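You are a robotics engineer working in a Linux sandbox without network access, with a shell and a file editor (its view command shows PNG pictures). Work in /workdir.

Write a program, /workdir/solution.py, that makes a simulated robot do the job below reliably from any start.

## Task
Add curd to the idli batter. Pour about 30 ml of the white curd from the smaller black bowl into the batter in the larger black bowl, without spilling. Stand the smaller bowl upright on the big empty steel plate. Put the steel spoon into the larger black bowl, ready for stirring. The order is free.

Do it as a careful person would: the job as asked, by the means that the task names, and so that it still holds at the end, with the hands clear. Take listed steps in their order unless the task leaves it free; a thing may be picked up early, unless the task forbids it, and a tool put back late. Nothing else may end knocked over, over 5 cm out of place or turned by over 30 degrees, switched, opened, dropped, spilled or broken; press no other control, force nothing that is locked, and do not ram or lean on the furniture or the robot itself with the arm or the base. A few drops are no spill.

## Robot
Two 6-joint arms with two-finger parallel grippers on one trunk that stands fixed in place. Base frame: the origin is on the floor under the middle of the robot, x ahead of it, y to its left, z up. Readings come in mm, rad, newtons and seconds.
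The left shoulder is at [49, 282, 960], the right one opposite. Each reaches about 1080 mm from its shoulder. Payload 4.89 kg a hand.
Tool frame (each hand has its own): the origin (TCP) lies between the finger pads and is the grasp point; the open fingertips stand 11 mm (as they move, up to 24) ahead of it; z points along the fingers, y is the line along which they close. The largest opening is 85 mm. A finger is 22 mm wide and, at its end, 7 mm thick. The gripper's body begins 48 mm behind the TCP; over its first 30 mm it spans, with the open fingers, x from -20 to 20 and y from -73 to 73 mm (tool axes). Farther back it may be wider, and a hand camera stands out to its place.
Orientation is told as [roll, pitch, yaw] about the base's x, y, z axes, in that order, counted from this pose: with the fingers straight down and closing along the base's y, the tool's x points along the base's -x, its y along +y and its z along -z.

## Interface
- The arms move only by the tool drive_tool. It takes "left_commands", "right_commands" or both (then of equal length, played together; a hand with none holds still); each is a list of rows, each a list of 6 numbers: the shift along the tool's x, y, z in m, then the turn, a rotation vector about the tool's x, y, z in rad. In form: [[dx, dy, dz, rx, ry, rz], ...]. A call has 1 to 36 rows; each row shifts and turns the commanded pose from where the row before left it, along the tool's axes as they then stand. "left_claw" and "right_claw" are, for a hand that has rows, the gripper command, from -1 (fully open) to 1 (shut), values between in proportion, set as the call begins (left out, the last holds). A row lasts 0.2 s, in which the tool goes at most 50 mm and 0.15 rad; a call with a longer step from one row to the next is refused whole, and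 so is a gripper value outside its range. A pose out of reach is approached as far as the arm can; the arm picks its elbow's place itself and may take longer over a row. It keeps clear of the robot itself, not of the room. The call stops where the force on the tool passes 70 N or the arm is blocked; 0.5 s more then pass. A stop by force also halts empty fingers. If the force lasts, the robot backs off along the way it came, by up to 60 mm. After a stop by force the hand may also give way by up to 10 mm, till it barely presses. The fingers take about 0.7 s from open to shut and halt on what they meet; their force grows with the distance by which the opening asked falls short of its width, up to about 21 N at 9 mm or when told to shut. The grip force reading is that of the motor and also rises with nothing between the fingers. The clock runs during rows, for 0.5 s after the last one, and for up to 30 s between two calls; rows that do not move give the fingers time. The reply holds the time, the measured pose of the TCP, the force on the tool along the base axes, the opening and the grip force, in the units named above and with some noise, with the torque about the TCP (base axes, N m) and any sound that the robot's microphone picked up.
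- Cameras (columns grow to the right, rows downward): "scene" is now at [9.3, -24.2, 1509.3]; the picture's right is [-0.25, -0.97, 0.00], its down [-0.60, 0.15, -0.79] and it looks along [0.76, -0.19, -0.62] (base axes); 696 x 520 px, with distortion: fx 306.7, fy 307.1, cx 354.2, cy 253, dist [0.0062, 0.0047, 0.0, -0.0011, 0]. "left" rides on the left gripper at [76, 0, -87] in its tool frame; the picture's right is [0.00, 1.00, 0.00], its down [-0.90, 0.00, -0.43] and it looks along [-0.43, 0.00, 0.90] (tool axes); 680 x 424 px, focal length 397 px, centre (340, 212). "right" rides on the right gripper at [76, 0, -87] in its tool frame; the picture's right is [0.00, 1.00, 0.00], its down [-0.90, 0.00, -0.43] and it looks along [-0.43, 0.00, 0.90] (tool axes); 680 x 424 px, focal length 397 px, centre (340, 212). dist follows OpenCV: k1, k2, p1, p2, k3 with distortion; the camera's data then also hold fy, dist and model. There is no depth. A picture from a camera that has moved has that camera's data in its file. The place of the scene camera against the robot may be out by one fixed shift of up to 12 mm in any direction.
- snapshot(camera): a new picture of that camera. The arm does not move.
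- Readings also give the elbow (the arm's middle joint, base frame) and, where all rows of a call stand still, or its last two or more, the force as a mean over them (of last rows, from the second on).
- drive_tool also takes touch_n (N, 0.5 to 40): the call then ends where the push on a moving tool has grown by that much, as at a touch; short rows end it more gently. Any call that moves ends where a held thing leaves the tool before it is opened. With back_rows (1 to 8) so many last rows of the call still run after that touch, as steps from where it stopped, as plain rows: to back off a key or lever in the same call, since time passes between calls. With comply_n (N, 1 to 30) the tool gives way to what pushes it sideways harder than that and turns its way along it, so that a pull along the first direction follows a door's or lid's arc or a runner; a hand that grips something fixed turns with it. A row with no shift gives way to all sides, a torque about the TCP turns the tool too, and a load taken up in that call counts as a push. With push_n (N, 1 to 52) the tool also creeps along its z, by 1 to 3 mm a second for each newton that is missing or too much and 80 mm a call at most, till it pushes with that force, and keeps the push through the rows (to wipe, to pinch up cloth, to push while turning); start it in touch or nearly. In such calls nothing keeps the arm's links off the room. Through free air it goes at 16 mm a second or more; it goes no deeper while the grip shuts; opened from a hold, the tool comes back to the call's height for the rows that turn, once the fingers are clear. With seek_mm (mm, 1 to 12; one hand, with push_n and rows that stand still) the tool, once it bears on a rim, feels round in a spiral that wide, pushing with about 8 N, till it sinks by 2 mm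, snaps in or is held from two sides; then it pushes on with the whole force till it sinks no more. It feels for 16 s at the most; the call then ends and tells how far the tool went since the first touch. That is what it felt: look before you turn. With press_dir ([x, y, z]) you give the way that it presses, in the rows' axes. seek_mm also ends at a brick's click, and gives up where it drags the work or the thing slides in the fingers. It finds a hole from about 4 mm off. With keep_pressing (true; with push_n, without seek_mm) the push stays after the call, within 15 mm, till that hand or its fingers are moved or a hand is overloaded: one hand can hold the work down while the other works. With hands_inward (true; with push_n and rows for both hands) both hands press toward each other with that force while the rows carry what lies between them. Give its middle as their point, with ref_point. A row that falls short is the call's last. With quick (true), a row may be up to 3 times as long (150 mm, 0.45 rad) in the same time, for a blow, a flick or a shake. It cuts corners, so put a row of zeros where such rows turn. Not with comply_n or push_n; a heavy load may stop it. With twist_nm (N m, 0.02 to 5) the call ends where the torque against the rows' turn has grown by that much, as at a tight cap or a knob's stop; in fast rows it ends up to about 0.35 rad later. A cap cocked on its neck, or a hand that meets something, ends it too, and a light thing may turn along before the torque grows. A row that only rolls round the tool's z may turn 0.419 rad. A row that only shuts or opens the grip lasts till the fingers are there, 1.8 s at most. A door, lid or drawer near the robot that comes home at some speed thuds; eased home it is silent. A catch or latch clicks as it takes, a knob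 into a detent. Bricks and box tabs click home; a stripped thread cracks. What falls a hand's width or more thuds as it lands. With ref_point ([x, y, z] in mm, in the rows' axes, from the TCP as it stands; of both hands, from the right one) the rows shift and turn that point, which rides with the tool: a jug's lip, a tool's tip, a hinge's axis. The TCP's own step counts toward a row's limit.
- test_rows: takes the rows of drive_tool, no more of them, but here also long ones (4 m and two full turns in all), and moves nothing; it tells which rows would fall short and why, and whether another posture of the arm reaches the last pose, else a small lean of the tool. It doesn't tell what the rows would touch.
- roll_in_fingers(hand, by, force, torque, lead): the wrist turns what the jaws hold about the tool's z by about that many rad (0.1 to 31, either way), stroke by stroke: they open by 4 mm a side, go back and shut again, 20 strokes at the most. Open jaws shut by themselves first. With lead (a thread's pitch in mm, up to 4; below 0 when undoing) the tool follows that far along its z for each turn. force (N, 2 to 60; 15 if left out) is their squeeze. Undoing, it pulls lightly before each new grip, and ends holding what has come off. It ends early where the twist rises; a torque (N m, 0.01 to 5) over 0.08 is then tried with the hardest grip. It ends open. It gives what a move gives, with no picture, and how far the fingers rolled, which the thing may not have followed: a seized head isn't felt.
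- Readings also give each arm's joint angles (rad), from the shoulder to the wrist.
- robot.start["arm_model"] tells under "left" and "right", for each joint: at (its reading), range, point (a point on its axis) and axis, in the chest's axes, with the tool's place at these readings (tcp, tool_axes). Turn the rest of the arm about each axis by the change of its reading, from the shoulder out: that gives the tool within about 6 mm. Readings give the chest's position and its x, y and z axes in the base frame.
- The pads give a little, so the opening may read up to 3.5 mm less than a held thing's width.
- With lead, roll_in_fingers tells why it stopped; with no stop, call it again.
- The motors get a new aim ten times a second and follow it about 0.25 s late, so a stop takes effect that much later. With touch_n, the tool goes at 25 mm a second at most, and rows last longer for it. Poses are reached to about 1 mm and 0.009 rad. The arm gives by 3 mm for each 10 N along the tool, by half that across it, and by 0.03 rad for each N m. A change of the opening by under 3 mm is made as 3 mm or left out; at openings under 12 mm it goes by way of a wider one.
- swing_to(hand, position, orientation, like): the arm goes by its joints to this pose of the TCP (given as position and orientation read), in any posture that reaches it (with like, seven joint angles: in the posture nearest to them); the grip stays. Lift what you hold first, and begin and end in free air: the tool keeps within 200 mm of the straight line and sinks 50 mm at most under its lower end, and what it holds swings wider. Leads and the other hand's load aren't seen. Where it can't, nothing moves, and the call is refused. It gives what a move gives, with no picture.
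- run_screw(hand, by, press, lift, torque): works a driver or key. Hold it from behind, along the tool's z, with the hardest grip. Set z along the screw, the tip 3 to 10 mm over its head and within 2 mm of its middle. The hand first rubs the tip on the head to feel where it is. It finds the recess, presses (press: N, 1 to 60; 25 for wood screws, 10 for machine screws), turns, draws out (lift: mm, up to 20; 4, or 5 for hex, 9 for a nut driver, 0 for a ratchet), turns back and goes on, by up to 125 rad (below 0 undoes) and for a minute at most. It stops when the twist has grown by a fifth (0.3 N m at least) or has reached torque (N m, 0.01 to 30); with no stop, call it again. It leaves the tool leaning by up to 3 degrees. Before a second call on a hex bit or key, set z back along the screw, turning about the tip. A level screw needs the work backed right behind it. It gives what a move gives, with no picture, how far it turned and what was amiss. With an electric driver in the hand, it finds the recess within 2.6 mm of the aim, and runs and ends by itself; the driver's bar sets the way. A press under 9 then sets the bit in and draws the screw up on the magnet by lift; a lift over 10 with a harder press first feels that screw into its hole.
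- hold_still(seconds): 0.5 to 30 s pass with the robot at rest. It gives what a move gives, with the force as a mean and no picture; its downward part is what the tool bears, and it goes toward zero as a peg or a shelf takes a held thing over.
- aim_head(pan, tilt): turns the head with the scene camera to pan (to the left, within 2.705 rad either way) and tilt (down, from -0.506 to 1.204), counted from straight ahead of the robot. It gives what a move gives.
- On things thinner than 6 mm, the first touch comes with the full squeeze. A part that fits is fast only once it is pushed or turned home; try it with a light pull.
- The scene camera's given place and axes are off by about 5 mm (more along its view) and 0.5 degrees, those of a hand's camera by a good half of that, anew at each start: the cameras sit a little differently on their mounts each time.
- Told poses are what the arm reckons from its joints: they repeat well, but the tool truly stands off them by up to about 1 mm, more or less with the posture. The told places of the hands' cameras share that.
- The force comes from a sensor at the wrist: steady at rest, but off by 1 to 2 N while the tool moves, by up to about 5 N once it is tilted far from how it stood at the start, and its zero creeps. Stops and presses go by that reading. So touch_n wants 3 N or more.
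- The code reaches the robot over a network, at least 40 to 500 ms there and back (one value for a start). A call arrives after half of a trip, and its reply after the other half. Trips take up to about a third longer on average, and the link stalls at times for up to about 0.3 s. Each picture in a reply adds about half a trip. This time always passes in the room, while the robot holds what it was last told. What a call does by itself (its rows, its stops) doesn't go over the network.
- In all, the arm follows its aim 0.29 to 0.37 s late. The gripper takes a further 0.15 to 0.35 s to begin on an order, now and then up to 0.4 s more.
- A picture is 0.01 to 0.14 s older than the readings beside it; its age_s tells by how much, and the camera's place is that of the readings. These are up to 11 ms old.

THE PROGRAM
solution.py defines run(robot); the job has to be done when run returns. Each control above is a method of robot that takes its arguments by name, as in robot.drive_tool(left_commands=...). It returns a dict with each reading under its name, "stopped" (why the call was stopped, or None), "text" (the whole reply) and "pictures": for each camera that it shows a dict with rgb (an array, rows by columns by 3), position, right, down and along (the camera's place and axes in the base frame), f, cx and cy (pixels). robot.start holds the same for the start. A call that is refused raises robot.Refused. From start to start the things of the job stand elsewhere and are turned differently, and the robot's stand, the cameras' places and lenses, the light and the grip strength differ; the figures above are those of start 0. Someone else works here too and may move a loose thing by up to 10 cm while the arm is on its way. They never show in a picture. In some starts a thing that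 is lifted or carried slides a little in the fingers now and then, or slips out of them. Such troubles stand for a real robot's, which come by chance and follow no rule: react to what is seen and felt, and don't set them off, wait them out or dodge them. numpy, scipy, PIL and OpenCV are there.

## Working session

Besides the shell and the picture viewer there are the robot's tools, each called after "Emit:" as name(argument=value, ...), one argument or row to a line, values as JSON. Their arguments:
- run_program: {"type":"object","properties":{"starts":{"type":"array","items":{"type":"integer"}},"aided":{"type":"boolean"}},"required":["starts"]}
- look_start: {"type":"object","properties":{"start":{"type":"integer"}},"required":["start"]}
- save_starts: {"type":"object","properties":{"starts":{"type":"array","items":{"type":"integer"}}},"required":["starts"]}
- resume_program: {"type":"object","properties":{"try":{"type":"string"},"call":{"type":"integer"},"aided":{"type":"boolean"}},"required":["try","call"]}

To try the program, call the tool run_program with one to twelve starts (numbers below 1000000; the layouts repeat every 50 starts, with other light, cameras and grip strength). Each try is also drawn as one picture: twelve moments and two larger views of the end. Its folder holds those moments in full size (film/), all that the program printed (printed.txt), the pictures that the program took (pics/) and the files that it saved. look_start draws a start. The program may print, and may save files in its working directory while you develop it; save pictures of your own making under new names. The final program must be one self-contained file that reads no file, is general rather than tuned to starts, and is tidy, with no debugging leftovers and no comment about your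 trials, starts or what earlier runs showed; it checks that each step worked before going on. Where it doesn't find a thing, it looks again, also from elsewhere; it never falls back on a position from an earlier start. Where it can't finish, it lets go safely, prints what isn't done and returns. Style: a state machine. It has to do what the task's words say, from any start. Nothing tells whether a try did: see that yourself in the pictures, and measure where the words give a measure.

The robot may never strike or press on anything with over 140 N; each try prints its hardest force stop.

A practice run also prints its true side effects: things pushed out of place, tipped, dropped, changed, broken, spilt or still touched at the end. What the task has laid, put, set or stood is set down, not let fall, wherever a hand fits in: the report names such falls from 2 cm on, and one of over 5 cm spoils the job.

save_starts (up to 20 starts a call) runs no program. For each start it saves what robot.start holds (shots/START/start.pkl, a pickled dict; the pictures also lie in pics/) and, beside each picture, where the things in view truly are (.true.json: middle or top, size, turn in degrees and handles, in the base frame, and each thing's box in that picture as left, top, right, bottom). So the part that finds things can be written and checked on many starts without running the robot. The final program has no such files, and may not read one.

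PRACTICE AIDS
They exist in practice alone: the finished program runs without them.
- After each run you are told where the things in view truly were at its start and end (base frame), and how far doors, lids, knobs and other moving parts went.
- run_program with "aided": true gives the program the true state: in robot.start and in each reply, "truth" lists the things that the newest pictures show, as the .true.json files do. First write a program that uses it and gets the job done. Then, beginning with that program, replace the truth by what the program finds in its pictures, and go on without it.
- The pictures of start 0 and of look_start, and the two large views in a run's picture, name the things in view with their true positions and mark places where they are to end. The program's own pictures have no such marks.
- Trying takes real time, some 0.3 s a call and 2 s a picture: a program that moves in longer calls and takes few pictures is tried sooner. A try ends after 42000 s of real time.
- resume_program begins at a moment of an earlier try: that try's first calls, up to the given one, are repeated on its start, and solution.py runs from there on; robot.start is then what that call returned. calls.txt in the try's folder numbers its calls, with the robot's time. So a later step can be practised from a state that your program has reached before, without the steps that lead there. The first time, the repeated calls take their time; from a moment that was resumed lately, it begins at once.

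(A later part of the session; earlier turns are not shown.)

```bash
cd /workdir && sed -n 1,330p dev/p3_job.py
```

```text
# ---------------------------------------------------------------- poses for the job

def wall_pinch(side, hand, depth):
    """The tool in the small bowl's frame, with the fingertips this deep along one of its four
    walls; hand (1 or -1) tells on which side of the fingers the camera is."""
    out = heading(side * np.pi / 2)
    lean = np.arctan(SMALL.slope)
    z = -np.sin(lean) * out - np.cos(lean) * UP
    y = hand * (np.cos(lean) * out - np.sin(lean) * UP)
    top = out * SMALL.rim + UP * SMALL.rim_height - z * WALL / 2
    return Pose(top + z * (depth - TIP), np.stack([np.cross(y, z), y, z], 1))


def pouring_corner(side, hand):
    """The bearing, in the small bowl's frame, of the corner across from the fingers that the camera overlooks."""
    return bearing(wall_pinch(side, hand, 0).R[:, 0] - heading(side * np.pi / 2))


def lip_of(corner):
    return heading(corner) * SMALL.rim / plan_radius(heading(corner)) + UP * SMALL.rim_height


def tilted_bowl(over, corner, way, tilt):
    """The small bowl, tilted toward the bearing way, with its corner over the middle of the large
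    bowl and its body just clear of that bowl's rim."""
    R = turn(heading(way + np.pi / 2) * tilt) @ turn(UP * (way - corner))
    place = over - R @ lip_of(corner)
    place[2] = over[2] + LARGE.rim_height + POUR_GAP - (SMALL.body() @ R.T)[:, 2].min()
    return Pose(place, R)


def dry_depth(surface, side):
    """How deep the fingertips can reach along a wall of the small bowl without touching the curd."""
    out, along = heading(side * np.pi / 2), heading((side + 1) * np.pi / 2)
    height = surface.middle
    for _ in range(3):
        height = surface.height(out * SMALL.inside(height) + np.outer((-11, 11), along)).max()
    return (SMALL.rim_height + WALL / 2 - height) * np.hypot(1, SMALL.slope)


def tilt_that_keeps(millilitres, runny):
    tilts, kept = (RUNNY_KEEPS if runny else THICK_KEEPS)[::-1].T
    return min(np.interp(millilitres, kept, tilts) * DEG, STEEPEST)


def handle_pinch(hand, place):
    """The tool in the spoon's frame, fingertips on the board; with hand 1 the camera is over the spoon's head."""
    return Pose(np.array([place, 0.0, TIP]), np.diag([hand, -hand, -1.0]))


def spoon_in_bowl(bowl, way):
    """The spoon with its head at the bottom of the large bowl and its handle just over the rim at the bearing way."""
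    rim = LARGE.rim / plan_radius(heading(way - bowl.yaw))
    slant = np.arctan2(LARGE.rim_height + WALL / 2 + SPOON_OVER_RIM - SPOON_TIP_HEIGHT, rim + SPOON_PAST_MIDDLE)
    R = turn(UP * (way + np.pi)) @ turn([0, slant, 0])
    tip = bowl.pose.p - heading(way) * SPOON_PAST_MIDDLE + UP * SPOON_TIP_HEIGHT
    return Pose(tip - R @ [SPOON_OUTLINE[-1, 0], 0, SPOON_HEIGHT], R)


CAMERA_BOX = np.array(list(itertools.product((60, 98), (-25, 25), (-70, -110))), float)


def hand_points(opening):
    """Points on the fingers, the gripper's body and the camera, in the tool frame."""
    fingers = finger_parts(opening)
    between = [(part[:-2] + part[2:]) / 2 for part in fingers]
    body = [(42 * x, 42 * y, z) for x, y in CIRCLE[::15] for z in (-80, -140)]
    return np.concatenate([*fingers, *between, body, CAMERA_BOX])


def room_around(bowl, points):
    """How far the points keep from a standing bowl."""
    local = bowl.pose.inverse()(points)
    return np.maximum(plan_radius(local) - bowl.shape.rim, local[:, 2] - bowl.shape.rim_height).min() - WALL / 2


# ---------------------------------------------------------------- the job

class Job:
    """The state machine. Each state is a method that returns the next state."""

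    def __init__(self, robot):
        self.robot = robot
        self.arm = Arm(robot, "left")
        self.eye = Eye(robot, self.arm)
        self.arm.lowest_wrist = BOARD_GUESS + CLEAR_WRIST
        self.large = self.small = self.plate = self.spoon = None    # where each was last seen
        self.held = None            # the held thing's pose in the tool frame
        self.pinch = None           # side and hand of the grip on the small bowl, while it is held
        self.homes = []             # where the held thing may be set down for the time being
        self.curd = None            # ml in the small bowl at first
        self.surface = None         # of the curd, when the small bowl last stood
        self.stirred = False        # whether the curd has lost its level, by a tilt or a fall
        self.thick = False          # whether a pour has shown that the curd hardly runs
        self.pour_aims = list(POUR_AIMS)
        self.way = None             # bearing of the pour
        self.handle_way = None      # bearing at which the spoon's handle was last to be laid
        self.open_tasks, self.failed = [POUR, STAND, MEASURE, LAY], []
        self.visits = Counter()

    def run(self):
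        state = self.park
        while state:
            self.visits[state.__name__] += 1
            log(f"[{self.arm.time:.0f}]", state.__name__)
            if self.visits[state.__name__] > MOST_VISITS and state != self.next_task:
                state = self.give_up
            try:
                state = state()
            except (Trouble, self.robot.Refused) as trouble:
                print(f"{state.__name__}: {trouble}")
                state = None if state == self.finish else self.recover
        for task in self.failed + self.open_tasks:
            print(f"Not done: {task}.")

    # ---- between the tasks

    def park(self):
        Arm(self.robot, "right").move([Pose(np.array(PARKING), FINGERS_DOWN)])
        return self.next_task

    def next_task(self):
        if STAND in self.open_tasks and self.plate is None:
            return self.find_plate
        if not self.open_tasks:
            return self.finish
        first_states = {POUR: self.find_batter, STAND: self.find_curd, MEASURE: self.check_pour, LAY: self.check_spoon}
        return first_states[self.open_tasks[0]]

    def recover(self):
        """Gets clear after a trouble, and goes on from what the hand still holds."""
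        if self.held is not None:
            if self.holding():
                return self.put_back
            self.stirred = self.stirred or self.pinch is not None
            self.note_release(self.on_board((self.arm.tool @ self.held).p))
        self.rise(CLEAR_HAND)
        return self.next_task

    def put_back(self):
        """Sets the held thing down where it was taken from. If that has failed, it tries the next
        place, and at last straight below."""
        home = self.homes.pop(0) if self.homes else None
        if self.pinch:
            self.level_bowl()
        if home:
            self.set_down(home)
        else:
            here = (self.arm.tool @ self.held).p
            self.arm.feel(self.arm.tool.shifted(UP * (self.eye.board - 8 - here[2])), 3)
            self.let_go(self.on_board(here))
        return self.next_task

    def give_up(self):
        """Leaves the present task undone."""
        if not self.open_tasks:
            return None
        self.close(self.open_tasks[0], done=False)
        return self.recover

    def finish(self):
        self.rise(CLEAR_HAND + 80)
        return None

    def close(self, task, done=True):
        self.open_tasks.remove(task)
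        self.visits.clear()
        if not done:
            self.failed.append(task)

    # ---- moving and holding

    def rise(self, height):
        lift = self.eye.board + height - self.arm.tool.p[2]
        if lift > 1:
            self.arm.move([self.arm.tool.shifted(UP * lift)], step=25)

    def holding(self):
        return self.arm.opening > (1.5 if self.pinch else 6.5)

    def check_hold(self):
        if not self.holding():
            raise Trouble("the held thing has left the fingers")

    def carry(self, pose):
        """Takes the held thing to a pose, high enough to pass over all that stands on the board."""
        height, angle = (CARRY, 0.09) if self.pinch else (SPOON_CARRY, 0.14)
        self.arm.travel(pose @ self.held.inverse(), self.eye.board + height, self.held, step=25, angle=angle)
        self.check_hold()

    def set_down(self, pose):
        """Lowers the held thing till it is borne, near the given pose, and lets go of it."""
        self.carry(pose.shifted(UP * CARRY))
        tool = pose @ self.held.inverse()
        touched = self.arm.feel(tool.shifted(UP * 14), 5) or self.arm.feel(tool.shifted(-UP * 8), 1.5, 3.5)
        self.check_hold()
        log("set down", touched, self.arm.tool.p - tool.p, self.arm.force)
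        if not touched or self.arm.tool.p[2] > tool.p[2] + 16:
            raise Trouble("the held thing found no proper ground")
        self.let_go(pose.p)

    def let_go(self, place):
        gap, away = (WALL_GAP, None) if self.pinch else (HANDLE_GAP, UP)
        self.arm.grip(gap)
        self.note_release(place)
        self.back_off(away)

    def back_off(self, away=None):
        away = -self.arm.tool.R[:, 2] if away is None else away
        self.arm.move([self.arm.tool.shifted(away * BACK_OFF)], step=12)

    def note_release(self, place):
        """Notes that the held thing is out of the hand, and where it should be now."""
        pose = upright(place, bearing((self.arm.tool @ self.held).R[:, 0]))
        if self.pinch:
            self.small = Bowl(SMALL, pose, None if self.stirred else self.small.level)
        else:
            self.spoon = pose
        self.held = self.pinch = None
        self.eye.forget_stands()

    def leftward(self, tools, opening):
        """A cost for how far the low parts of the hand swing out to the left, where tall utensils stand."""
        points = np.concatenate([tool(hand_points(opening)) for tool in tools])
        low = points[points[:, 2] < self.eye.board + 175]
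        known = max(bowl.pose.p[1] for bowl in (self.small, self.large) if bowl)
        return max(0.0, low[:, 1].max(initial=-np.inf) - known - 60) / 40

    # ---- finding things

    def on_board(self, point):
        return np.array([point[0], point[1], self.eye.board])

    def search(self, find, places):
        """Looks over the board from one place after another until find(view, middle) gives something."""
        for place, yaw in [(place, -0.2) for place in places] + [(place, 1.0) for place in WHOLE_BOARD]:
            view = self.eye.look_at(self.on_board(place), 400, yaw, None if self.held else 85)
            found = view and find(view, self.on_board(place))
            if found is not None:
                return found
        return None

    def locate_bowl(self, shape, last, yaw):
        """Finds a bowl and measures it from close by; gives it with that view, or None twice."""
        def find(view, around, reach=330):
            bowl = find_bowl(view, shape, around, reach) if shape == LARGE or not self.stirred else None
            if bowl:
                return self.eye.learn(view, bowl)
            return find_bowl(view, shape, around, reach, even=False) if shape == SMALL and self.curd else None

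        for _ in range(3):
            last = last or self.search(find, [FAR_BOARD, NEAR_BOARD])
            if last is None:
                break
            view = self.eye.look_at(last.pose.p + UP * 30, 215, yaw, None if self.held else 85)
            bowl = view and find(view, last.pose.p, 130)
            if bowl and apart(bowl.pose.p, last.pose.p) < 30:
                return bowl, view
            last = bowl
        return None, None

    def locate_batter(self, yaw):
        self.large, _ = self.locate_bowl(LARGE, self.large, yaw)
        return self.large is not None

    def locate_curd(self):
        """Finds the small bowl and measures how the curd lies in it."""
        for yaw in (1.4, -0.4):
            self.small, view = self.locate_bowl(SMALL, self.small, yaw)
            if self.small is None:
                return False
            level = self.small.level
            self.surface = Surface(level, np.zeros(2)) if level else curd_surface(view, self.small)
            if self.surface:
                return True
        return False

    def find_plate(self):
        self.plate = self.search(lambda view, around: find_plate(view, around, 220), [PLATE_SIDE])
        if self.plate is None:
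            self.close(STAND, done=False)
        return self.next_task

    def find_batter(self):
        """Finds the large bowl, and looks at it from the side too, which tells the board's height."""
        if not self.locate_batter(-1.2):
            return self.give_up
        view = self.eye.look_at(self.large.pose.p + UP * 30, 240, 0.2, slanted=True)
        seen = view and confirm_bowl(view, self.large, 6.0)
        if seen and stands_out(seen):
            self.large = self.eye.learn(view, seen)
        return self.find_curd

    def find_curd(self):
        if not self.locate_curd():
            return self.give_up
        self.curd = self.curd or self.surface.millilitres
        log("curd", self.curd, self.surface.millilitres, self.surface.slant / DEG)
        return self.grip_bowl

    # ---- gripping the small bowl

    def best_way(self, lifted, held, corner):
        """The cost and bearing of the easiest way to pour over a corner, from the tool's pose with the bowl lifted."""
        now = bearing((lifted @ held).R @ heading(corner))
        costs = []
        for way in now + np.arange(-120, 121, 20) * DEG:
            tools = [tilted_bowl(self.large.pose.p, corner, way, tilt) @ held.inverse()
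                     for tilt in np.linspace(0, STEEPEST, 5)]
            strain = self.arm.strain([lifted.toward(tools[0], part) for part in (0, 0.25, 0.5, 0.75)] + tools)
            costs.append((strain + self.leftward(tools, 0) + 0.2 * (way - now) ** 2, way))
        return min(costs)

    def plan_pinch(self):
        """The side, hand and depth that suit the grip and the pour best. Curd that is heaped
        against one corner is gripped from across it and poured over it."""
        plans = [(np.inf, 0, 0, 0.0)]
        for side, hand in itertools.product(range(4), (1, -1)):
            dry = dry_depth(self.surface, side)
            depth = float(np.clip(dry, *GRIP_DEPTHS))
            pinch = wall_pinch(side, hand, depth)
            tool = self.small.pose @ pinch
            back = tool.shifted(-tool.R[:, 2] * BACK_OFF)
            cost = self.arm.strain([back.shifted(UP * 60), back, tool, tool.shifted(UP * CARRY)])
            room = room_around(self.large, tool(hand_points(WALL_GAP))) if self.large else np.inf
            if cost == np.inf or room < 0:
                continue
            out = self.small.yaw + side * np.pi / 2
```

```bash
cd /workdir && sed -n 330,640p dev/p3_job.py; cat /tmp/sub.py
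```

```text
            out = self.small.yaw + side * np.pi / 2
            cost += self.leftward([tool], WALL_GAP) + 3 * max(0.0, -np.sin(out) - 0.5)
            cost += 0.1 * (GRIP_DEPTHS[1] - depth) + max(0.0, depth - dry) + max(0.0, 5 - room)
            if POUR in self.open_tasks:
                corner = pouring_corner(side, hand)
                cost += 12 * max(0.0, self.surface.slant - 0.2) * abs(wrap(corner - bearing(self.surface.rise)))
                cost += self.best_way(tool.shifted(UP * CARRY), pinch.inverse(), corner)[0]
            plans.append((cost, side, hand, depth))
        log("pinches", [(round(float(c), 1), s, h, round(d, 1)) for c, s, h, d in sorted(plans)[:3]])
        if min(plans)[0] == np.inf:
            raise Trouble("no grip on the small bowl is within reach")
        return min(plans)[1:]

    def grip_bowl(self):
        side, hand, depth = self.plan_pinch()
        pinch = wall_pinch(side, hand, depth)
        tool = self.small.pose @ pinch
        self.arm.travel(tool.shifted(-tool.R[:, 2] * BACK_OFF), self.eye.board + CLEAR_HAND, opening=WALL_GAP)
        view = self.eye.look()
        seen = confirm_bowl(view, self.small, 6.0 if self.small.level else 1.0)
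        if seen is None:
            raise Trouble("the small bowl is not where it was")
        self.small = self.eye.learn(view, seen) if seen.level and stands_out(seen) else seen
        tool = self.small.pose @ pinch
        self.arm.move([tool.shifted(-tool.R[:, 2] * 25)], step=15)
        blocked = self.arm.feel(tool, 4) and np.linalg.norm(self.arm.tool.p - tool.p) > 3
        if blocked or confirm_bowl(self.eye.look(), self.small) is None:
            self.back_off()
            raise Trouble("the small bowl's wall is not between the fingers")
        self.arm.grip(0)
        if not 1.5 < self.arm.opening < 7:
            self.arm.grip(WALL_GAP)
            self.back_off()
            raise Trouble("the fingers did not get the small bowl's wall")
        self.pinch, self.held = (side, hand), self.arm.tool.inverse() @ self.small.pose
        self.homes = [self.small.pose]
        if self.plate is not None:
            self.homes.append(upright(self.on_board(self.plate), self.small.yaw))
        return self.lift_bowl

    def lift_bowl(self):
        for lift, step in ((10, 5), (CARRY - 10, 25)):
            self.arm.move([self.arm.tool.shifted(UP * lift)], step=step)
            self.watch_bowl()
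            self.check_depth(SAFE_DEPTH)
        return self.aim if POUR in self.open_tasks else self.stand_bowl

    def watch_bowl(self):
        """Takes a picture, follows in it how the small bowl sits in the fingers, and gives it."""
        self.check_hold()
        view = self.eye.look()
        if self.stirred:
            rim = PLAN * SMALL.rim + UP * SMALL.rim_height
            wet = np.linalg.norm(rim - lip_of(pouring_corner(*self.pinch)), axis=1) < 24
            held = follow_held_bowl(view.without((view.tool @ self.held)(rim[wet]), 14), self.held, None)
        else:
            held = follow_held_bowl(view, self.held, self.small.level)
        if held is None:
            raise Trouble("the small bowl is not seen in the fingers as it was")
        self.held = held
        log("held depth", self.depth(), turn_vector(self.held.R @ wall_pinch(*self.pinch, 0).R) / DEG)
        return view

    def past_bowl(self, view):
        return view.without((view.tool @ self.held)(SMALL.body()), 8)

    def depth(self):
        """How far the fingertips reach down the small bowl's wall."""
        return TIP + WALL / 2 - self.held(lip_of(self.pinch[0] * np.pi / 2))[2]

    def check_depth(self, least):
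        if self.depth() < least:
            raise Trouble("the small bowl has slid toward the fingertips")

    # ---- pouring

    def pouring_tool(self, tilt):
        return tilted_bowl(self.large.pose.p, pouring_corner(*self.pinch), self.way, tilt) @ self.held.inverse()

    def present_tilt(self):
        return np.arccos((self.arm.tool @ self.held).R[2, 2].clip(-1, 1))

    def tilt_to(self, tilt, angle):
        now = self.present_tilt()
        tilts = np.linspace(now, tilt, 2 + int(abs(tilt - now) / (5 * DEG)))[1:]
        self.arm.move([self.pouring_tool(one) for one in tilts], step=12, angle=angle)

    def level_bowl(self):
        """Turns the small bowl upright over the large one and lets its lip drip off."""
        if self.present_tilt() > 15 * DEG:
            self.tilt_to(0.0, 0.08)
            self.arm.wait(2)

    def aim(self):
        """Brings the small bowl over the large one."""
        corner = pouring_corner(*self.pinch)
        cost, self.way = self.best_way(self.arm.tool, self.held, corner)
        log("way", self.way / DEG, cost)
        if cost == np.inf:
            raise Trouble("the pour is out of reach with this grip")
        self.carry(tilted_bowl(self.large.pose.p, corner, self.way, 0.0).shifted(UP * LOOK_LIFT))
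        seen = confirm_bowl(self.past_bowl(self.watch_bowl()), self.large)
        self.check_depth(LEAST_DEPTH)
        if seen is None:
            return self.seek_batter
        self.large = replace(seen, pose=upright(self.on_board(seen.pose.p), seen.yaw))
        return self.pour

    def seek_batter(self):
        """Finds the large bowl anew, with the small one in the hand."""
        print("The large bowl is not where it was.")
        here = self.arm.tool @ self.held
        for shift in ((0, 0, 90), (-70, 0, 90), (0, -70, 90)):
            legs = self.arm.route(here.shifted(np.array(shift)) @ self.held.inverse(), 0, self.held)
            if legs:
                self.arm.move(*legs, step=25)
                seen = find_bowl(self.past_bowl(self.watch_bowl()), LARGE, self.large.pose.p, 150)
                if seen:
                    self.large = replace(seen, pose=upright(self.on_board(seen.pose.p), seen.yaw))
                    return self.aim
        return self.put_back

    def pour(self):
        """Sees at a small tilt how runny the curd is. Then it tilts the small bowl in one smooth
        move to where it keeps all its curd but the amount wanted."""
        self.arm.move([self.pouring_tool(0.0)], step=15)
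        self.stirred = True
        self.tilt_to(TEST_TILT, 0.06)
        view = self.watch_bowl()
        self.check_depth(LEAST_DEPTH)
        if confirm_bowl(self.past_bowl(view), self.large) is None:
            self.level_bowl()
            return self.seek_batter
        bowl, corner = Bowl(SMALL, view.tool @ self.held), pouring_corner(*self.pinch)
        runny = not (self.thick or self.surface.heaped) and has_run(view, bowl, self.surface.middle, corner)
        tilt = tilt_that_keeps(self.curd - self.pour_aims[0], runny)
        self.tilt_to(tilt, max(0.015, (tilt - TEST_TILT) / 33))
        self.arm.wait(4.5)
        log(f"[{self.arm.time:.1f}] POUR tilt", tilt / DEG, "runny", runny, 0, peek(self))
        self.level_bowl()
        self.close(POUR)
        self.watch_bowl()
        self.check_depth(SAFE_DEPTH)
        return self.stand_bowl if STAND in self.open_tasks else self.put_back

    def check_pour(self):
        """Measures what the small bowl has kept, and has more poured if that is too much."""
        if not self.locate_curd():
            return self.give_up
        poured = self.curd - self.surface.millilitres - (BULGE if self.surface.heaped else 0.0)
        print(f"About {poured:.0f} ml of curd have been poured.")
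        log("curd left", self.surface.millilitres, self.surface.slant / DEG)
        self.pour_aims.pop(0)
        self.thick = self.thick or poured < LEAST_AMOUNT / 2
        if poured < LEAST_AMOUNT and self.pour_aims and POUR not in self.failed:
            self.open_tasks[:0] = [task for task in (POUR, STAND) if task not in self.failed]
        else:
            self.close(MEASURE, done=LEAST_AMOUNT <= poured <= MOST_AMOUNT)
        return self.next_task

    # ---- standing the small bowl on the plate

    def best_stand(self, place):
        """The small bowl's pose at a place, turned as suits the arm."""
        now = bearing((self.arm.tool @ self.held).R[:, 0])
        cost, yaw = min((self.arm.strain([upright(place + UP * height, yaw) @ self.held.inverse() for height in (170, 0)])
                         + 0.2 * abs(yaw - now), yaw) for yaw in now + np.arange(-150, 151, 30) * DEG)
        if cost == np.inf:
            raise Trouble("the plate is out of reach with this grip")
        return upright(place, yaw)

    def stand_bowl(self):
        stand = self.best_stand(self.on_board(self.plate))
        self.carry(stand.shifted(UP * CARRY))
        if find_plate(self.past_bowl(self.watch_bowl()), stand.p, 20, least_seen=0.2) is None:
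            self.carry(stand.shifted(UP * 170))
            self.plate = find_plate(self.past_bowl(self.watch_bowl()), stand.p, 130)
            if self.plate is None:
                raise Trouble("the plate is not where it was")
            if apart(self.plate, stand.p) > 20:
                return self.stand_bowl
        self.set_down(stand)
        return self.check_bowl

    def check_bowl(self):
        """Checks from above, and if need be from another side, that the small bowl stands on the plate."""
        for yaw in (0.8, -0.8):
            view = self.eye.look_at(self.small.pose.p + UP * 20, 330, yaw)
            bowl = view and confirm_bowl(view, self.small, 4.0)
            plate = find_plate(view, self.small.pose.p, 130) if view else None
            if bowl and plate is not None and apart(plate, bowl.pose.p) < 55:
                self.close(STAND)
                return self.next_task
        self.plate = None
        raise Trouble("the small bowl is not seen standing on the plate")

    # ---- the spoon

    def find_spoon(self):
        places = [NEAR_BOARD, FAR_BOARD] if self.spoon is None else [self.spoon.p, NEAR_BOARD]
        self.spoon = self.search(lambda view, around: find_spoon(view, around, 260), places)
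        return self.grip_spoon if self.spoon else self.give_up

    def laying_poses(self, held, way):
        """The spoon lying level just over the large bowl's rim, and then dipped in, turned about the fingertips."""
        rest = spoon_in_bowl(self.large, way)
        tips = held.inverse()(UP * TIP)
        over = upright(self.on_board(rest(tips)) + UP * SPOON_CARRY + heading(way) * tips[0], way + np.pi)
        return over, rest

    def best_rest(self, held):
        """The cost and bearing of the best place on the large bowl's rim for the handle. The robot's
        side is favoured, where the board is open."""
        costs = []
        for way in np.arange(90, 271, 10) * DEG:
            tools = [pose @ held.inverse() for pose in self.laying_poses(held, way)]
            tools.append(tools[1].shifted(UP * 80))
            low_camera = max(0.0, self.eye.board + 65 - tools[1](CAMERA_BOX)[:, 2].min()) / 15
            costs.append((self.arm.strain(tools) + self.leftward(tools, HANDLE_GAP) + low_camera + abs(way - np.pi), way))
        return min(costs)

    def plan_handle_pinch(self, place):
        plans = []
        for hand in (1, -1):
            pinch = handle_pinch(hand, place)
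            tool = self.spoon @ pinch
            cost = self.arm.strain([tool.shifted(UP * 110), tool]) + self.leftward([tool], HANDLE_GAP)
            plans.append((cost + self.best_rest(pinch.inverse())[0], hand))
        log("spoon plans", np.array(plans).ravel())
        if min(plans)[0] == np.inf:
            raise Trouble("no grip on the spoon is within reach")
        return handle_pinch(min(plans)[1], place)

    def grip_spoon(self):
        pinch = self.plan_handle_pinch(HANDLE_PLACES[(self.visits["grip_spoon"] - 1) // 2 % len(HANDLE_PLACES)])
        above = Pose(self.spoon.p + UP * 115, self.spoon.R @ pinch.R)
        self.arm.travel(above, self.eye.board + CLEAR_HAND, opening=85)
        seen = find_spoon(self.eye.look(), self.spoon.p, 110)
        if seen is None:
            raise Trouble("the spoon is not where it was")
        moved = apart(seen.p, self.spoon.p) > 20 or seen.R[:, 0] @ self.spoon.R[:, 0] < 0.95
        self.spoon = seen
        if moved:
            return self.grip_spoon
        tool = self.spoon @ pinch
        self.arm.move([tool.shifted(UP * 75)], opening=HANDLE_GAP)
        if self.arm.feel(tool.shifted(UP * 12), 5) and self.arm.tool.p[2] > tool.p[2] + 15:
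            raise Trouble("the fingers met something on their way to the spoon")
        self.spoon = confirm_spoon(self.eye.look(), self.spoon, 0.35)
        if self.spoon is None:
            raise Trouble("the spoon is not under the fingers")
        tool = self.spoon @ pinch
        self.arm.move([tool.shifted(UP * 10)])
        touched = self.arm.feel(tool.shifted(-UP * 9), 1.0)
        log("touch", touched, self.arm.tool.p - tool.p, self.arm.force)
        if not touched or self.arm.tool.p[2] > tool.p[2] + 7:
            raise Trouble("the fingertips did not come down on the board beside the handle")
        self.arm.grip(0)
        log("shut", self.arm.tool.p - tool.p, self.arm.force, self.arm.opening)
        if not 7 < self.arm.opening < 13:
            self.arm.grip(HANDLE_GAP)
            raise Trouble("the fingers did not get the spoon's handle")
        self.held, self.homes = pinch.inverse(), [self.spoon]
        self.arm.move([self.arm.tool.shifted(UP * 12)], step=6)
        self.check_hold()
        return self.lay_spoon

    def lay_spoon(self):
        cost, self.handle_way = self.best_rest(self.held)
        log("rest", self.handle_way / DEG, cost)
        if cost == np.inf:
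            raise Trouble("the large bowl is out of reach with this grip")
        self.carry(self.laying_poses(self.held, self.handle_way)[0])
        view = self.eye.look()
        spoon = (view.tool @ self.held)(list(itertools.product((-68, 68), (-15, 15), (0, 8))))
        seen = confirm_bowl(view.without(spoon, 3), self.large, least_found=12)
        if seen is None:
            return self.seek_batter_with_spoon
        self.large = replace(self.large, pose=upright(self.on_board(seen.pose.p), self.large.yaw))
        self.arm.move([spoon_in_bowl(self.large, self.handle_way) @ self.held.inverse()], step=6, angle=0.1)
        self.check_hold()
        log("laid", self.arm.force, self.arm.opening)
        self.let_go(self.spoon.p)
        return self.check_spoon

    def seek_batter_with_spoon(self):
        print("The large bowl is not where it was.")
        self.rise(CLEAR_HAND + 40)
        return self.lay_spoon if self.locate_batter(0.6) else self.give_up

    def check_spoon(self):
        """Checks from above, and if need be from another side, whether the spoon stands in the batter."""
        for yaw in (0.6, -0.6):
            self.large, view = self.locate_bowl(LARGE, self.large, yaw)
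            if self.large is None:
                return self.give_up
            if self.handle_way is None:
                break
            if spoon_dips(view, self.large, self.handle_way):
                self.close(LAY)
                return self.next_task
        return self.find_spoon


def run(robot):
    Job(robot).run()
def sub(path, old, new, count=1):
    s=open(path).read()
    assert s.count(old)>=1, (path, old)
    assert count!=1 or s.count(old)==1, (path, old, s.count(old))
    open(path,'w').write(s.replace(old,new))
V,A,J,D='dev/p1_vision.py','dev/p2_arm.py','dev/p3_job.py','dev/p4_dev.py'
```

Emit:
run_program(
  starts=[19,18,15,5,16],
  aided=true,
)

```text
start 19: the program ran to its end; ended at 159 s after 66 calls; force stops 0; side effects: none; picture: runs/023_start19/film.png
truly, at the start (base frame, mm): small black bowl middle [913.0, 162.0, 890.0], turned 91.0 degrees; large black bowl middle [790.0, 122.0, 894.0], turned -93.0 degrees; large steel plate middle [625.0, -190.0, 880.0], turned -90.0 degrees; steel spoon middle [607.0, 115.0, 872.0], turned -14.0 degrees; long spoon middle [643.0, 364.0, 880.0], turned -142.0 degrees; drink stirrer middle [648.0, 369.0, 884.0], turned 179.0 degrees; green chilli middle [755.0, -86.0, 891.0], turned 83.0 degrees; long spoon middle [643.0, 418.0, 880.0], turned 152.0 degrees; green chilli middle [762.0, -98.0, 884.0], turned 176.0 degrees; green chilli middle [752.0, -88.0, 876.0], turned 93.0 degrees; long spoon middle [648.0, 394.0, 870.0], turned -163.0 degrees; green chilli middle [763.0, -76.0, 882.0], turned -5.0 degrees; yellow dish middle [762.0, -89.0, 881.0], turned -90.0 degrees; green chilli middle [761.0, -88.0, 876.0], turned 90.0 degrees; green chilli middle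 [776.0, -85.0, 890.0], turned -85.0 degrees; long spoon middle [642.0, 448.0, 880.0], turned 164.0 degrees
truly, at the end (base frame, mm): small black bowl middle [624.0, -188.0, 894.0], turned 132.0 degrees; large black bowl middle [790.0, 122.0, 894.0], turned -93.0 degrees; large steel plate middle [625.0, -190.0, 880.0], turned -90.0 degrees; steel spoon middle [768.0, 85.0, 910.0], turned 60.0 degrees; red bowl middle [725.0, 17.0, 888.0], turned -90.0 degrees; clay bowl middle [912.0, 29.0, 897.0], turned -90.0 degrees; green chilli middle [776.0, -85.0, 890.0], turned -85.0 degrees; green chilli middle [755.0, -86.0, 891.0], turned 83.0 degrees; long spoon middle [691.0, 369.0, 875.0], turned -21.0 degrees; yellow dish middle [762.0, -89.0, 881.0], turned -90.0 degrees; long spoon middle [643.0, 364.0, 880.0], turned -142.0 degrees; long spoon middle [692.0, 398.0, 874.0], turned -29.0 degrees; drink stirrer middle [648.0, 369.0, 884.0], turned 179.0 degrees; beetroot idli middle [1034.0, -42.0, 910.0]; beetroot idli middle [1076.0, 18.0, 910.0]; long spoon middle [648.0, 394.0, 870.0], turned -163.0 degrees
curd 92.95 92.95 0.0
SLID 15.86 15.73 [ 0.14  0.05 -3.36]
[78.4] POUR tilt 58.79 runny False 0 ([792.0, 163.0, 968.0], 58)
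About 33 ml of curd have been poured.
curd left 54.66 33.14
TOP VIEW ml 15.89

start 18: the program ran to its end; ended at 172 s after 76 calls; force stops 0; side effects: none; picture: runs/023_start18/film.png
truly, at the start (base frame, mm): small black bowl middle [835.0, 183.0, 890.0], turned -86.0 degrees; large black bowl middle [714.0, 167.0, 894.0], turned -175.0 degrees; large steel plate middle [575.0, -240.0, 880.0], turned -90.0 degrees; steel spoon middle [539.0, 11.0, 872.0], turned -166.0 degrees; long spoon middle [593.0, 314.0, 880.0], turned -142.0 degrees; long spoon middle [593.0, 368.0, 880.0], turned 152.0 degrees; drink stirrer middle [598.0, 319.0, 884.0], turned 179.0 degrees; long spoon middle [592.0, 398.0, 880.0], turned 164.0 degrees; long spoon middle [598.0, 344.0, 870.0], turned -163.0 degrees; drink stirrer middle [652.0, 368.0, 898.0], turned 11.0 degrees; long spoon middle [602.0, 383.0, 861.0], turned -161.0 degrees; long spoon middle [641.0, 319.0, 875.0], turned -21.0 degrees; long spoon middle [642.0, 348.0, 874.0], turned -29.0 degrees; long spoon middle [647.0, 406.0, 880.0], turned 28.0 degrees; small spoon middle [597.0, 430.0, 823.0], turned -179.0 degrees; cutlery caddy middle [620.0, 378.0, 834.0], turned -90.0 degrees
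truly, at the end (base frame, mm): small black bowl middle [576.0, -240.0, 894.0], turned -26.0 degrees; large black bowl middle [714.0, 167.0, 894.0], turned -175.0 degrees; large steel plate middle [575.0, -240.0, 880.0], turned -90.0 degrees; steel spoon middle [673.0, 150.0, 912.0], turned 21.0 degrees; long spoon middle [641.0, 319.0, 875.0], turned -21.0 degrees; long spoon middle [642.0, 348.0, 874.0], turned -29.0 degrees; long spoon middle [593.0, 314.0, 880.0], turned -142.0 degrees; drink stirrer middle [652.0, 368.0, 898.0], turned 11.0 degrees; drink stirrer middle [598.0, 319.0, 884.0], turned 179.0 degrees; long spoon middle [598.0, 344.0, 870.0], turned -163.0 degrees; long spoon middle [593.0, 368.0, 880.0], turned 152.0 degrees; red bowl middle [675.0, -33.0, 888.0], turned -90.0 degrees; long spoon middle [647.0, 406.0, 880.0], turned 28.0 degrees; clay bowl middle [862.0, -21.0, 897.0], turned -90.0 degrees; long spoon middle [602.0, 383.0, 861.0], turned -161.0 degrees; long spoon middle [592.0, 398.0, 880.0], turned 164.0 degrees
curd 82.44 82.44 0.0
[65.8] POUR tilt 42.99 runny True 0 ([698.0, 211.0, 965.0], 42)
About 30 ml of curd have been poured.
curd left 52.92 6.1
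TOP VIEW ml 14.61
grip_spoon: the spoon is not under the fingers
TOP VIEW ml 14.23

start 15: the program ran to its end; ended at 195 s after 73 calls; force stops 0; side effects: none; picture: runs/023_start15/film.png
truly, at the start (base frame, mm): small black bowl middle [961.0, 209.0, 890.0], turned 7.0 degrees; large black bowl middle [815.0, 213.0, 894.0], turned 180.0 degrees; large steel plate middle [675.0, -140.0, 880.0], turned -90.0 degrees; steel spoon middle [657.0, 270.0, 872.0], turned -42.0 degrees; long spoon middle [693.0, 414.0, 880.0], turned -142.0 degrees; drink stirrer middle [698.0, 419.0, 884.0], turned 179.0 degrees; long spoon middle [693.0, 468.0, 880.0], turned 152.0 degrees; long spoon middle [698.0, 444.0, 870.0], turned -163.0 degrees; long spoon middle [692.0, 498.0, 880.0], turned 164.0 degrees; long spoon middle [741.0, 419.0, 875.0], turned -21.0 degrees; drink stirrer middle [752.0, 468.0, 898.0], turned 11.0 degrees; long spoon middle [702.0, 483.0, 861.0], turned -161.0 degrees; long spoon middle [742.0, 448.0, 874.0], turned -29.0 degrees; long spoon middle [747.0, 506.0, 880.0], turned 28.0 degrees; cutlery caddy middle [720.0, 478.0, 834.0], turned -90.0 degrees; small spoon middle [697.0, 530.0, 823.0], turned -179.0 degrees
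truly, at the end (base frame, mm): small black bowl middle [675.0, -146.0, 894.0], turned -35.0 degrees; large black bowl middle [815.0, 213.0, 894.0], turned 180.0 degrees; large steel plate middle [675.0, -140.0, 880.0], turned -90.0 degrees; steel spoon middle [796.0, 183.0, 907.0], turned 58.0 degrees; red bowl middle [775.0, 67.0, 888.0], turned -90.0 degrees; long spoon middle [741.0, 419.0, 875.0], turned -21.0 degrees; clay bowl middle [962.0, 79.0, 897.0], turned -90.0 degrees; long spoon middle [693.0, 414.0, 880.0], turned -142.0 degrees; long spoon middle [742.0, 448.0, 874.0], turned -29.0 degrees; drink stirrer middle [698.0, 419.0, 884.0], turned 179.0 degrees; long spoon middle [698.0, 444.0, 870.0], turned -163.0 degrees; long spoon middle [693.0, 468.0, 880.0], turned 152.0 degrees; green chilli middle [813.0, -26.0, 882.0], turned -5.0 degrees; green chilli middle [826.0, -35.0, 890.0], turned -85.0 degrees; green chilli middle [805.0, -36.0, 891.0], turned 83.0 degrees; yellow dish middle [812.0, -39.0, 881.0], turned -90.0 degrees
curd 94.7 94.7 0.0
SLID 14.94 15.37 [-1.6   0.28  4.82]
SLID 15.37 15.05 [-1.89  0.59  4.76]
SLID 15.05 14.68 [-1.56  0.4   4.34]
[94.9] POUR tilt 57.59 runny False 0 ([809.0, 256.0, 965.0], 56)
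About 30 ml of curd have been poured.
curd left 58.77 31.48
TOP VIEW ml 33.96

start 5: the program ran to its end; ended at 186 s after 95 calls; force stops 0; side effects: none; picture: runs/023_start5/film.png
truly, at the start (base frame, mm): small black bowl middle [896.0, 209.0, 890.0], turned -100.0 degrees; large black bowl middle [733.0, 165.0, 894.0], turned 178.0 degrees; large steel plate middle [625.0, -190.0, 880.0], turned -90.0 degrees; steel spoon middle [597.0, 236.0, 872.0], turned -144.0 degrees; long spoon middle [643.0, 364.0, 880.0], turned -142.0 degrees; drink stirrer middle [648.0, 369.0, 884.0], turned 179.0 degrees; long spoon middle [643.0, 418.0, 880.0], turned 152.0 degrees; long spoon middle [648.0, 394.0, 870.0], turned -163.0 degrees; long spoon middle [642.0, 448.0, 880.0], turned 164.0 degrees; long spoon middle [691.0, 369.0, 875.0], turned -21.0 degrees; drink stirrer middle [702.0, 418.0, 898.0], turned 11.0 degrees; long spoon middle [652.0, 433.0, 861.0], turned -161.0 degrees; long spoon middle [692.0, 398.0, 874.0], turned -29.0 degrees; long spoon middle [697.0, 456.0, 880.0], turned 28.0 degrees; green chilli middle [755.0, -86.0, 891.0], turned 83.0 degrees; green chilli middle [752.0, -88.0, 876.0], turned 93.0 degrees
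truly, at the end (base frame, mm): small black bowl middle [628.0, -188.0, 894.0], turned -119.0 degrees; large black bowl middle [733.0, 165.0, 894.0], turned 178.0 degrees; large steel plate middle [625.0, -190.0, 880.0], turned -90.0 degrees; steel spoon middle [694.0, 143.0, 911.0], turned 30.0 degrees; red bowl middle [725.0, 17.0, 888.0], turned -90.0 degrees; long spoon middle [691.0, 369.0, 875.0], turned -21.0 degrees; long spoon middle [643.0, 364.0, 880.0], turned -142.0 degrees; drink stirrer middle [648.0, 369.0, 884.0], turned 179.0 degrees; long spoon middle [692.0, 398.0, 874.0], turned -29.0 degrees; clay bowl middle [912.0, 29.0, 897.0], turned -90.0 degrees; drink stirrer middle [702.0, 418.0, 898.0], turned 11.0 degrees; long spoon middle [648.0, 394.0, 870.0], turned -163.0 degrees; long spoon middle [643.0, 418.0, 880.0], turned 152.0 degrees; green chilli middle [776.0, -85.0, 890.0], turned -85.0 degrees; green chilli middle [755.0, -86.0, 891.0], turned 83.0 degrees; yellow dish middle [762.0, -89.0, 881.0], turned -90.0 degrees
curd 94.53 94.53 0.0
SLID 16.17 13.15 [ 0.33  0.14 -0.31]
[64.1] POUR tilt 57.69 runny False 0 ([722.0, 206.0, 967.0], 57)
SLID 13.08 5.79 [ 0.79 -0.08 -0.63]
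About 31 ml of curd have been poured.
curd left 58.29 31.51
TOP VIEW ml 14.41
lay_spoon: the left hand did not get where it should (stopped in row 7 (left hand): the held thing left the tool; the commanded pose is now the measured one)
grip_spoon: the spoon is not under the fingers

start 16: the program ran to its end; ended at 149 s after 66 calls; force stops 0; side effects: none; picture: runs/023_start16/film.png
truly, at the start (base frame, mm): small black bowl middle [823.0, 199.0, 890.0], turned -78.0 degrees; large black bowl middle [790.0, 72.0, 894.0], turned -93.0 degrees; large steel plate middle [625.0, -240.0, 880.0], turned -90.0 degrees; steel spoon middle [682.0, 147.0, 872.0], turned -99.0 degrees; long spoon middle [643.0, 314.0, 880.0], turned -142.0 degrees; drink stirrer middle [648.0, 319.0, 884.0], turned 179.0 degrees; long spoon middle [643.0, 368.0, 880.0], turned 152.0 degrees; green chilli middle [755.0, -136.0, 891.0], turned 83.0 degrees; long spoon middle [648.0, 344.0, 870.0], turned -163.0 degrees; long spoon middle [642.0, 398.0, 880.0], turned 164.0 degrees; green chilli middle [762.0, -148.0, 884.0], turned 176.0 degrees; green chilli middle [752.0, -138.0, 876.0], turned 93.0 degrees; green chilli middle [763.0, -126.0, 882.0], turned -5.0 degrees; yellow dish middle [762.0, -139.0, 881.0], turned -90.0 degrees; green chilli middle [776.0, -135.0, 890.0], turned -85.0 degrees; green chilli middle [761.0, -138.0, 876.0], turned 90.0 degrees
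truly, at the end (base frame, mm): small black bowl middle [623.0, -241.0, 894.0], turned -138.0 degrees; large black bowl middle [790.0, 72.0, 894.0], turned -93.0 degrees; large steel plate middle [625.0, -240.0, 880.0], turned -90.0 degrees; steel spoon middle [770.0, 38.0, 909.0], turned 60.0 degrees; red bowl middle [725.0, -33.0, 888.0], turned -90.0 degrees; clay bowl middle [912.0, -21.0, 897.0], turned -90.0 degrees; green chilli middle [776.0, -135.0, 890.0], turned -85.0 degrees; green chilli middle [755.0, -136.0, 891.0], turned 83.0 degrees; long spoon middle [691.0, 319.0, 875.0], turned -21.0 degrees; yellow dish middle [762.0, -139.0, 881.0], turned -90.0 degrees; long spoon middle [643.0, 314.0, 880.0], turned -142.0 degrees; long spoon middle [692.0, 348.0, 874.0], turned -29.0 degrees; drink stirrer middle [648.0, 319.0, 884.0], turned 179.0 degrees; beetroot idli middle [1034.0, -92.0, 910.0]; beetroot idli middle [1076.0, -32.0, 910.0]; long spoon middle [648.0, 344.0, 870.0], turned -163.0 degrees
curd 82.77 82.77 0.0
[69.0] POUR tilt 67.04 runny False 0 ([792.0, 108.0, 969.0], 66)
About 33 ml of curd have been poured.
curd left 43.81 33.76
TOP VIEW ml 34.73
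```

```bash
cd /workdir && cat runs/023_start18/log.txt | cut -c1-170 | tail -60; echo ------; cat runs/023_start5/log.txt | cut -c1-170 | tail -90
```

```text
confirm large [ 0.47 -0.19 -0.68] 33.22 50 42 0.83 1.0
[51] pour
follow [34 34  2  2  1  1 33 33 33  1  1  1 34 34 16  0  1  0]
held depth 16.92 [ 2.12 -0.2   0.17]
   true off [ 1.26  0.14 -1.28] 30 of 30.34
confirm large [-0.19  0.63 -0.74] 33.3 26 40 0.75 0.88
band 444 3
[65.8] POUR tilt 42.99 runny True 0 ([698.0, 211.0, 965.0], 42)
follow [38 38 38  0  0  0 38 38 38  0  0  0 38 38  0  0  2  2]
held depth 17.23 [ 2.22 -0.17  0.19]
   true off [ 0.35 -0.04 -0.37] 0 of 0.14
[72] stand_bowl
follow [39 39 39 39  0  0 39 39 39  0  0  0 39 39 39  0  0  0]
held depth 17.06 [ 2.29 -0.12  0.18]
   true off [ 0.42  0.   -1.54] 0 of 0.17
plate 0.92 0.35
stopped: stopped in row 12 (left hand): the force on the tool changed by as muc
set down True [-0.95  0.19  3.09] [ 0.1 -0.7  0.8]
[90] check_bowl
confirm small [-1.19 -0.31  3.4 ] None 86 0 0.72 0.82
plate 0.94 0.97
[94] next_task
[94] check_pour
surface 120 0.99 20.0 [-4.19 -4.45]
!! About 30 ml of curd have been poured.
curd left 52.92 6.1
[96] next_task
[96] check_spoon
learn large [714.38 167.07 867.44] level 35.09 111 117 0.96
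TOP VIEW ml 14.61
[100] find_spoon
spoon 0.59 [ 1.2 -1.2  4. ]
[104] grip_spoon
spoon plans [ 1.18  1.    0.45 -1.  ]
spoon 0.58 [-0.4 -0.4  4. ]
spoon 0.04 [-3.6 -4.4  4. ]
!! grip_spoon: the spoon is not under the fingers
[117] recover
[120] next_task
[120] check_spoon
learn large [714.27 167.08 867.44] level 35.04 110 112 0.96
TOP VIEW ml 14.23
[128] find_spoon
spoon 0.46 [0.4 2.  4. ]
[131] grip_spoon
spoon plans [ 1.18  1.    0.45 -1.  ]
spoon 0.53 [-2.  -2.8  4. ]
spoon 0.62 [-0.4  0.4  4. ]
stopped: stopped in row 12 (left hand): the force on the tool changed by as muc
touch True [0.18 0.01 0.76] [ 0.4 -0.4  1. ]
shut [0.18 0.01 1.06] [ 0.  -0.4  2.4] 8.6
[152] lay_spoon
rest 200.0 0.45
confirm large [ 0.29 -0.16  0.21] 34.54 18 21 0.83 1.0
laid [ 0.9 -1.6 -0.7] 8.6
[166] check_spoon
learn large [713.95 167.26 867.44] level 35.38 108 82 0.93
handle 0.92 head 0.47 [-79.68 -21.25   0.  ]
[170] next_task
[170] finish
------
   true off [ 0.33  0.14 -0.31] 1 of 0.77
SLID 16.17 13.15 [ 0.33  0.14 -0.31]
[42] aim
way -74.58 0.75
follow [97 99 99 99 99  4 97 97 97  9  1  1 97 97 97  8  4  1]
held depth 12.61 [ 1.1   0.02 -0.13]
   true off [ 0.17 -0.05 -0.39] 0 of 0.07
confirm large [ 0.47  0.11 -0.24] 33.35 45 42 0.87 1.0
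[46] pour
follow [36 36  1  1  0  0 36 36 36 36  1  1 36 36 29  1  0  0]
held depth 12.65 [ 1.09  0.03 -0.15]
   true off [ 0.13  0.24 -0.36] 30 of 29.87
confirm large [-0.08 -0.03 -0.25] 34.06 28 29 0.68 0.92
band 284 273
[64.1] POUR tilt 57.69 runny False 0 ([722.0, 206.0, 967.0], 57)
follow [38 38 38 38  0  0 38 38 38  0  0  0 38 38 38  0  0  1]
held depth 13.08 [ 1.34  0.07 -0.15]
   true off [ 0.94 -0.35 -0.24] 1 of 0.22
[70] stand_bowl
follow [21 39 40 40 41 41 19 19 37 37  9  7 18 17 30 31  4  4]
held depth 5.79 [ 0.55 -0.02 -0.17]
   true off [ 0.79 -0.08 -0.63] 1 of 0.72
SLID 13.08 5.79 [ 0.79 -0.08 -0.63]
plate 0.89 0.35
stopped: stopped in row 10 (left hand): the force on the tool changed by as muc
set down True [-0.15 -0.3   3.55] [-0.4 -0.3 -1. ]
[87] check_bowl
confirm small [ 0.25 -0.    3.78] None 73 0 0.61 0.72
plate 0.94 0.99
[90] next_task
[90] check_pour
surface 98 0.79 18.59 [-23.89 -22.97]
!! About 31 ml of curd have been poured.
curd left 58.29 31.51
[92] next_task
[92] check_spoon
learn large [732.95 165.3  867.9 ] level 35.19 117 109 0.94
TOP VIEW ml 14.41
[96] find_spoon
spoon 0.65 [-0.4 -1.2  4. ]
[99] grip_spoon
spoon plans [ 2.94  1.    3.05 -1.  ]
spoon 0.68 [-0.4  0.4  4. ]
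spoon 0.63 [ 0.4 -0.4  4. ]
stopped: stopped in row 12 (left hand): the force on the tool changed by as muc
touch True [-0.08  0.47 -0.1 ] [-0.1  0.   0.6]
shut [-0.08  0.47  0.2 ] [0.2 0.  1.2] 9.1
[115] lay_spoon
rest 200.0 1.13
stopped: stopped in row 7 (left hand): the held thing left the tool; the comman
!! lay_spoon: the left hand did not get where it should (stopped in row 7 (left hand): the held thing left the tool; the commanded pose is now the measured one)
[117] recover
[119] next_task
[119] check_spoon
learn large [733.11 164.94 867.91] level 35.21 119 112 0.94
handle 0.18 head 0.54 [-61.28  -6.05   0.  ]
learn large [732.98 164.88 867.81] level 35.16 116 108 0.96
handle 0.17 head 0.53 [-58.08  -2.05   0.  ]
[126] find_spoon
spoon 0.62 [ 2.8 -0.4  4. ]
[129] grip_spoon
spoon plans [ 3.21  1.    3.37 -1.  ]
spoon 0.67 [-0.4 -1.2  4. ]
spoon -0.01 [-5.2 -0.4  4. ]
!! grip_spoon: the spoon is not under the fingers
[138] recover
[141] next_task
[141] check_spoon
learn large [732.89 164.96 867.75] level 35.21 117 111 0.94
handle 0.56 head 0.55 [-61.28  -6.05   0.  ]
learn large [732.92 164.91 867.74] level 35.2 113 107 0.96
handle 0.48 head 0.57 [-55.68  -4.45   0.  ]
[148] find_spoon
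spoon 0.61 [-1.2 -5.2  4. ]
[151] grip_spoon
spoon plans [ 1.58  1.    1.4  -1.  ]
spoon 0.61 [-0.4 -1.2  4. ]
spoon 0.58 [-0.4 -1.2  4. ]
stopped: stopped in row 13 (left hand): the force on the tool changed by as muc
touch True [-0.28 -0.39  0.16] [0.1 0.1 0.7]
shut [-0.28 -0.39  0.56] [ 0.2 -0.1  1.5] 9.1
[169] lay_spoon
rest 210.0 0.78
confirm large [0.2  0.08 0.16] 35.08 36 24 0.88 1.0
laid [1.4 0.3 1. ] 9.1
[181] check_spoon
learn large [732.87 164.96 867.74] level 35.89 115 70 0.94
handle 0.93 head 0.58 [-72.55 -41.9    0.  ]
[183] next_task
[183] finish
```

View /workdir/runs/023_start5/film.png

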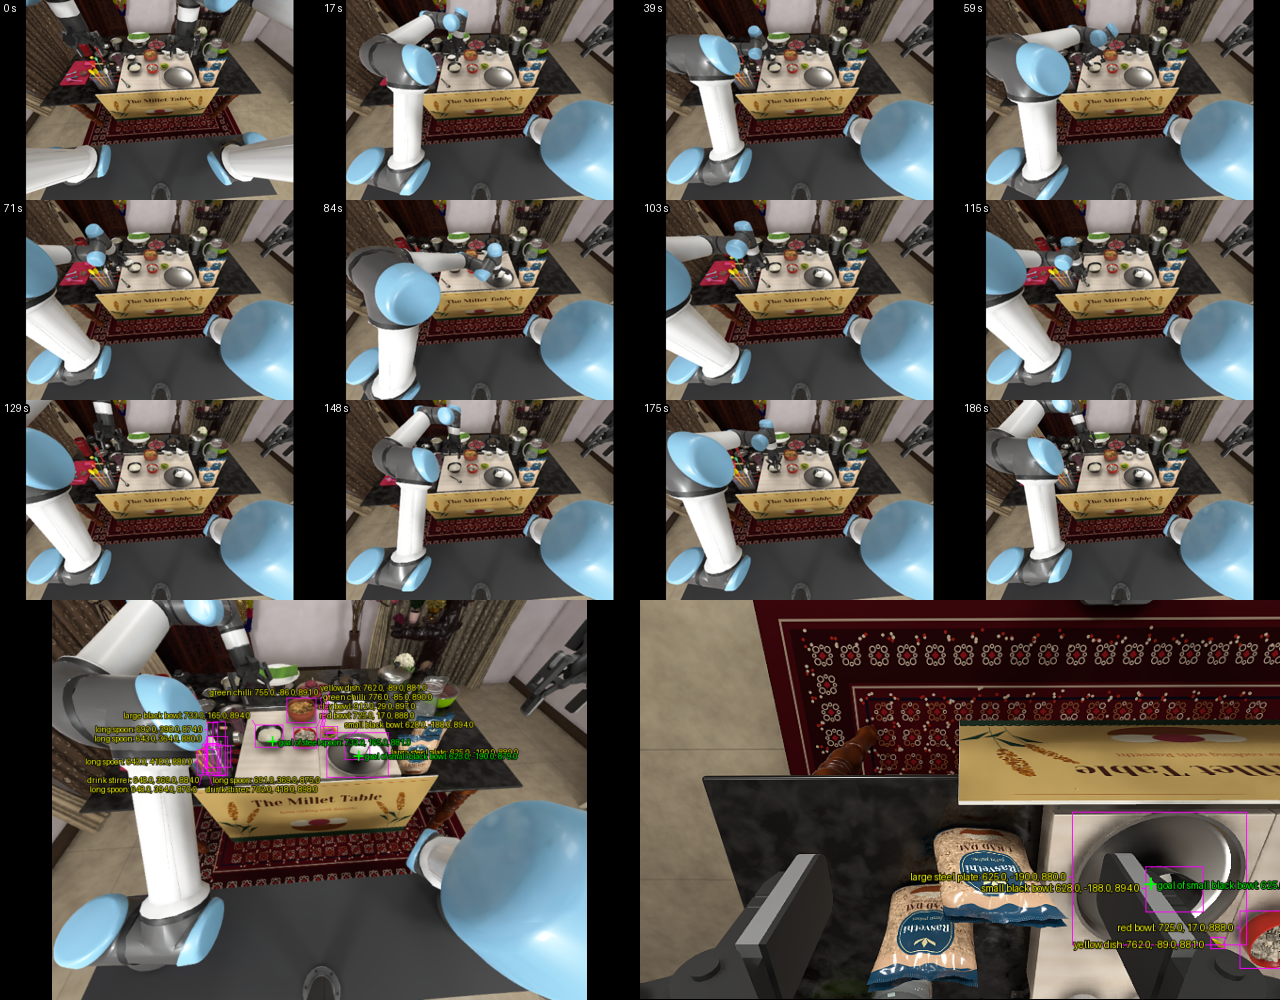

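```bash
cd /workdir && ls runs/023_start18/pics/ | grep left | grep png | tr '\n' ' '; cat runs/023_start18/calls.txt | tail -36 | cut -c1-120
```

```text
000_left.png 004_left.png 006_left.png 009_left.png 011_left.png 014_left.png 016_left.png 019_left.png 022_left.png 026_left.png 028_left.png 031_left.png 035_left.png 039_left.png 043_left.png 046_left.png 055_left.png 058_left.png 060_left.png 063_left.png 066_left.png 070_left.png 074_left.png 076_left.png 079_left.png 082_left.png 090_left.png 096_left.png 41 90.5 s drive_tool
42 93.6 s drive_tool
43 93.8 s snapshot
44 96.2 s drive_tool
45 96.4 s snapshot
46 100.5 s drive_tool
47 100.6 s snapshot
48 103.9 s drive_tool
49 104.1 s snapshot
50 111.1 s drive_tool
51 111.3 s snapshot
52 113.7 s drive_tool
53 117.1 s drive_tool
54 117.3 s snapshot
55 119.5 s drive_tool
56 127.9 s drive_tool
57 128.1 s snapshot
58 131.3 s drive_tool
59 131.5 s snapshot
60 138.6 s drive_tool
61 138.8 s snapshot
62 141.2 s drive_tool
63 144.6 s drive_tool
64 144.8 s snapshot
65 146.0 s drive_tool
66 149.1 s drive_tool
67 150.6 s drive_tool
68 152.2 s drive_tool
69 159.6 s drive_tool
70 159.8 s snapshot
71 162.8 s drive_tool
72 164.3 s drive_tool
73 166.3 s drive_tool
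74 169.8 s drive_tool
75 169.9 s snapshot
76 172.2 s drive_tool
```

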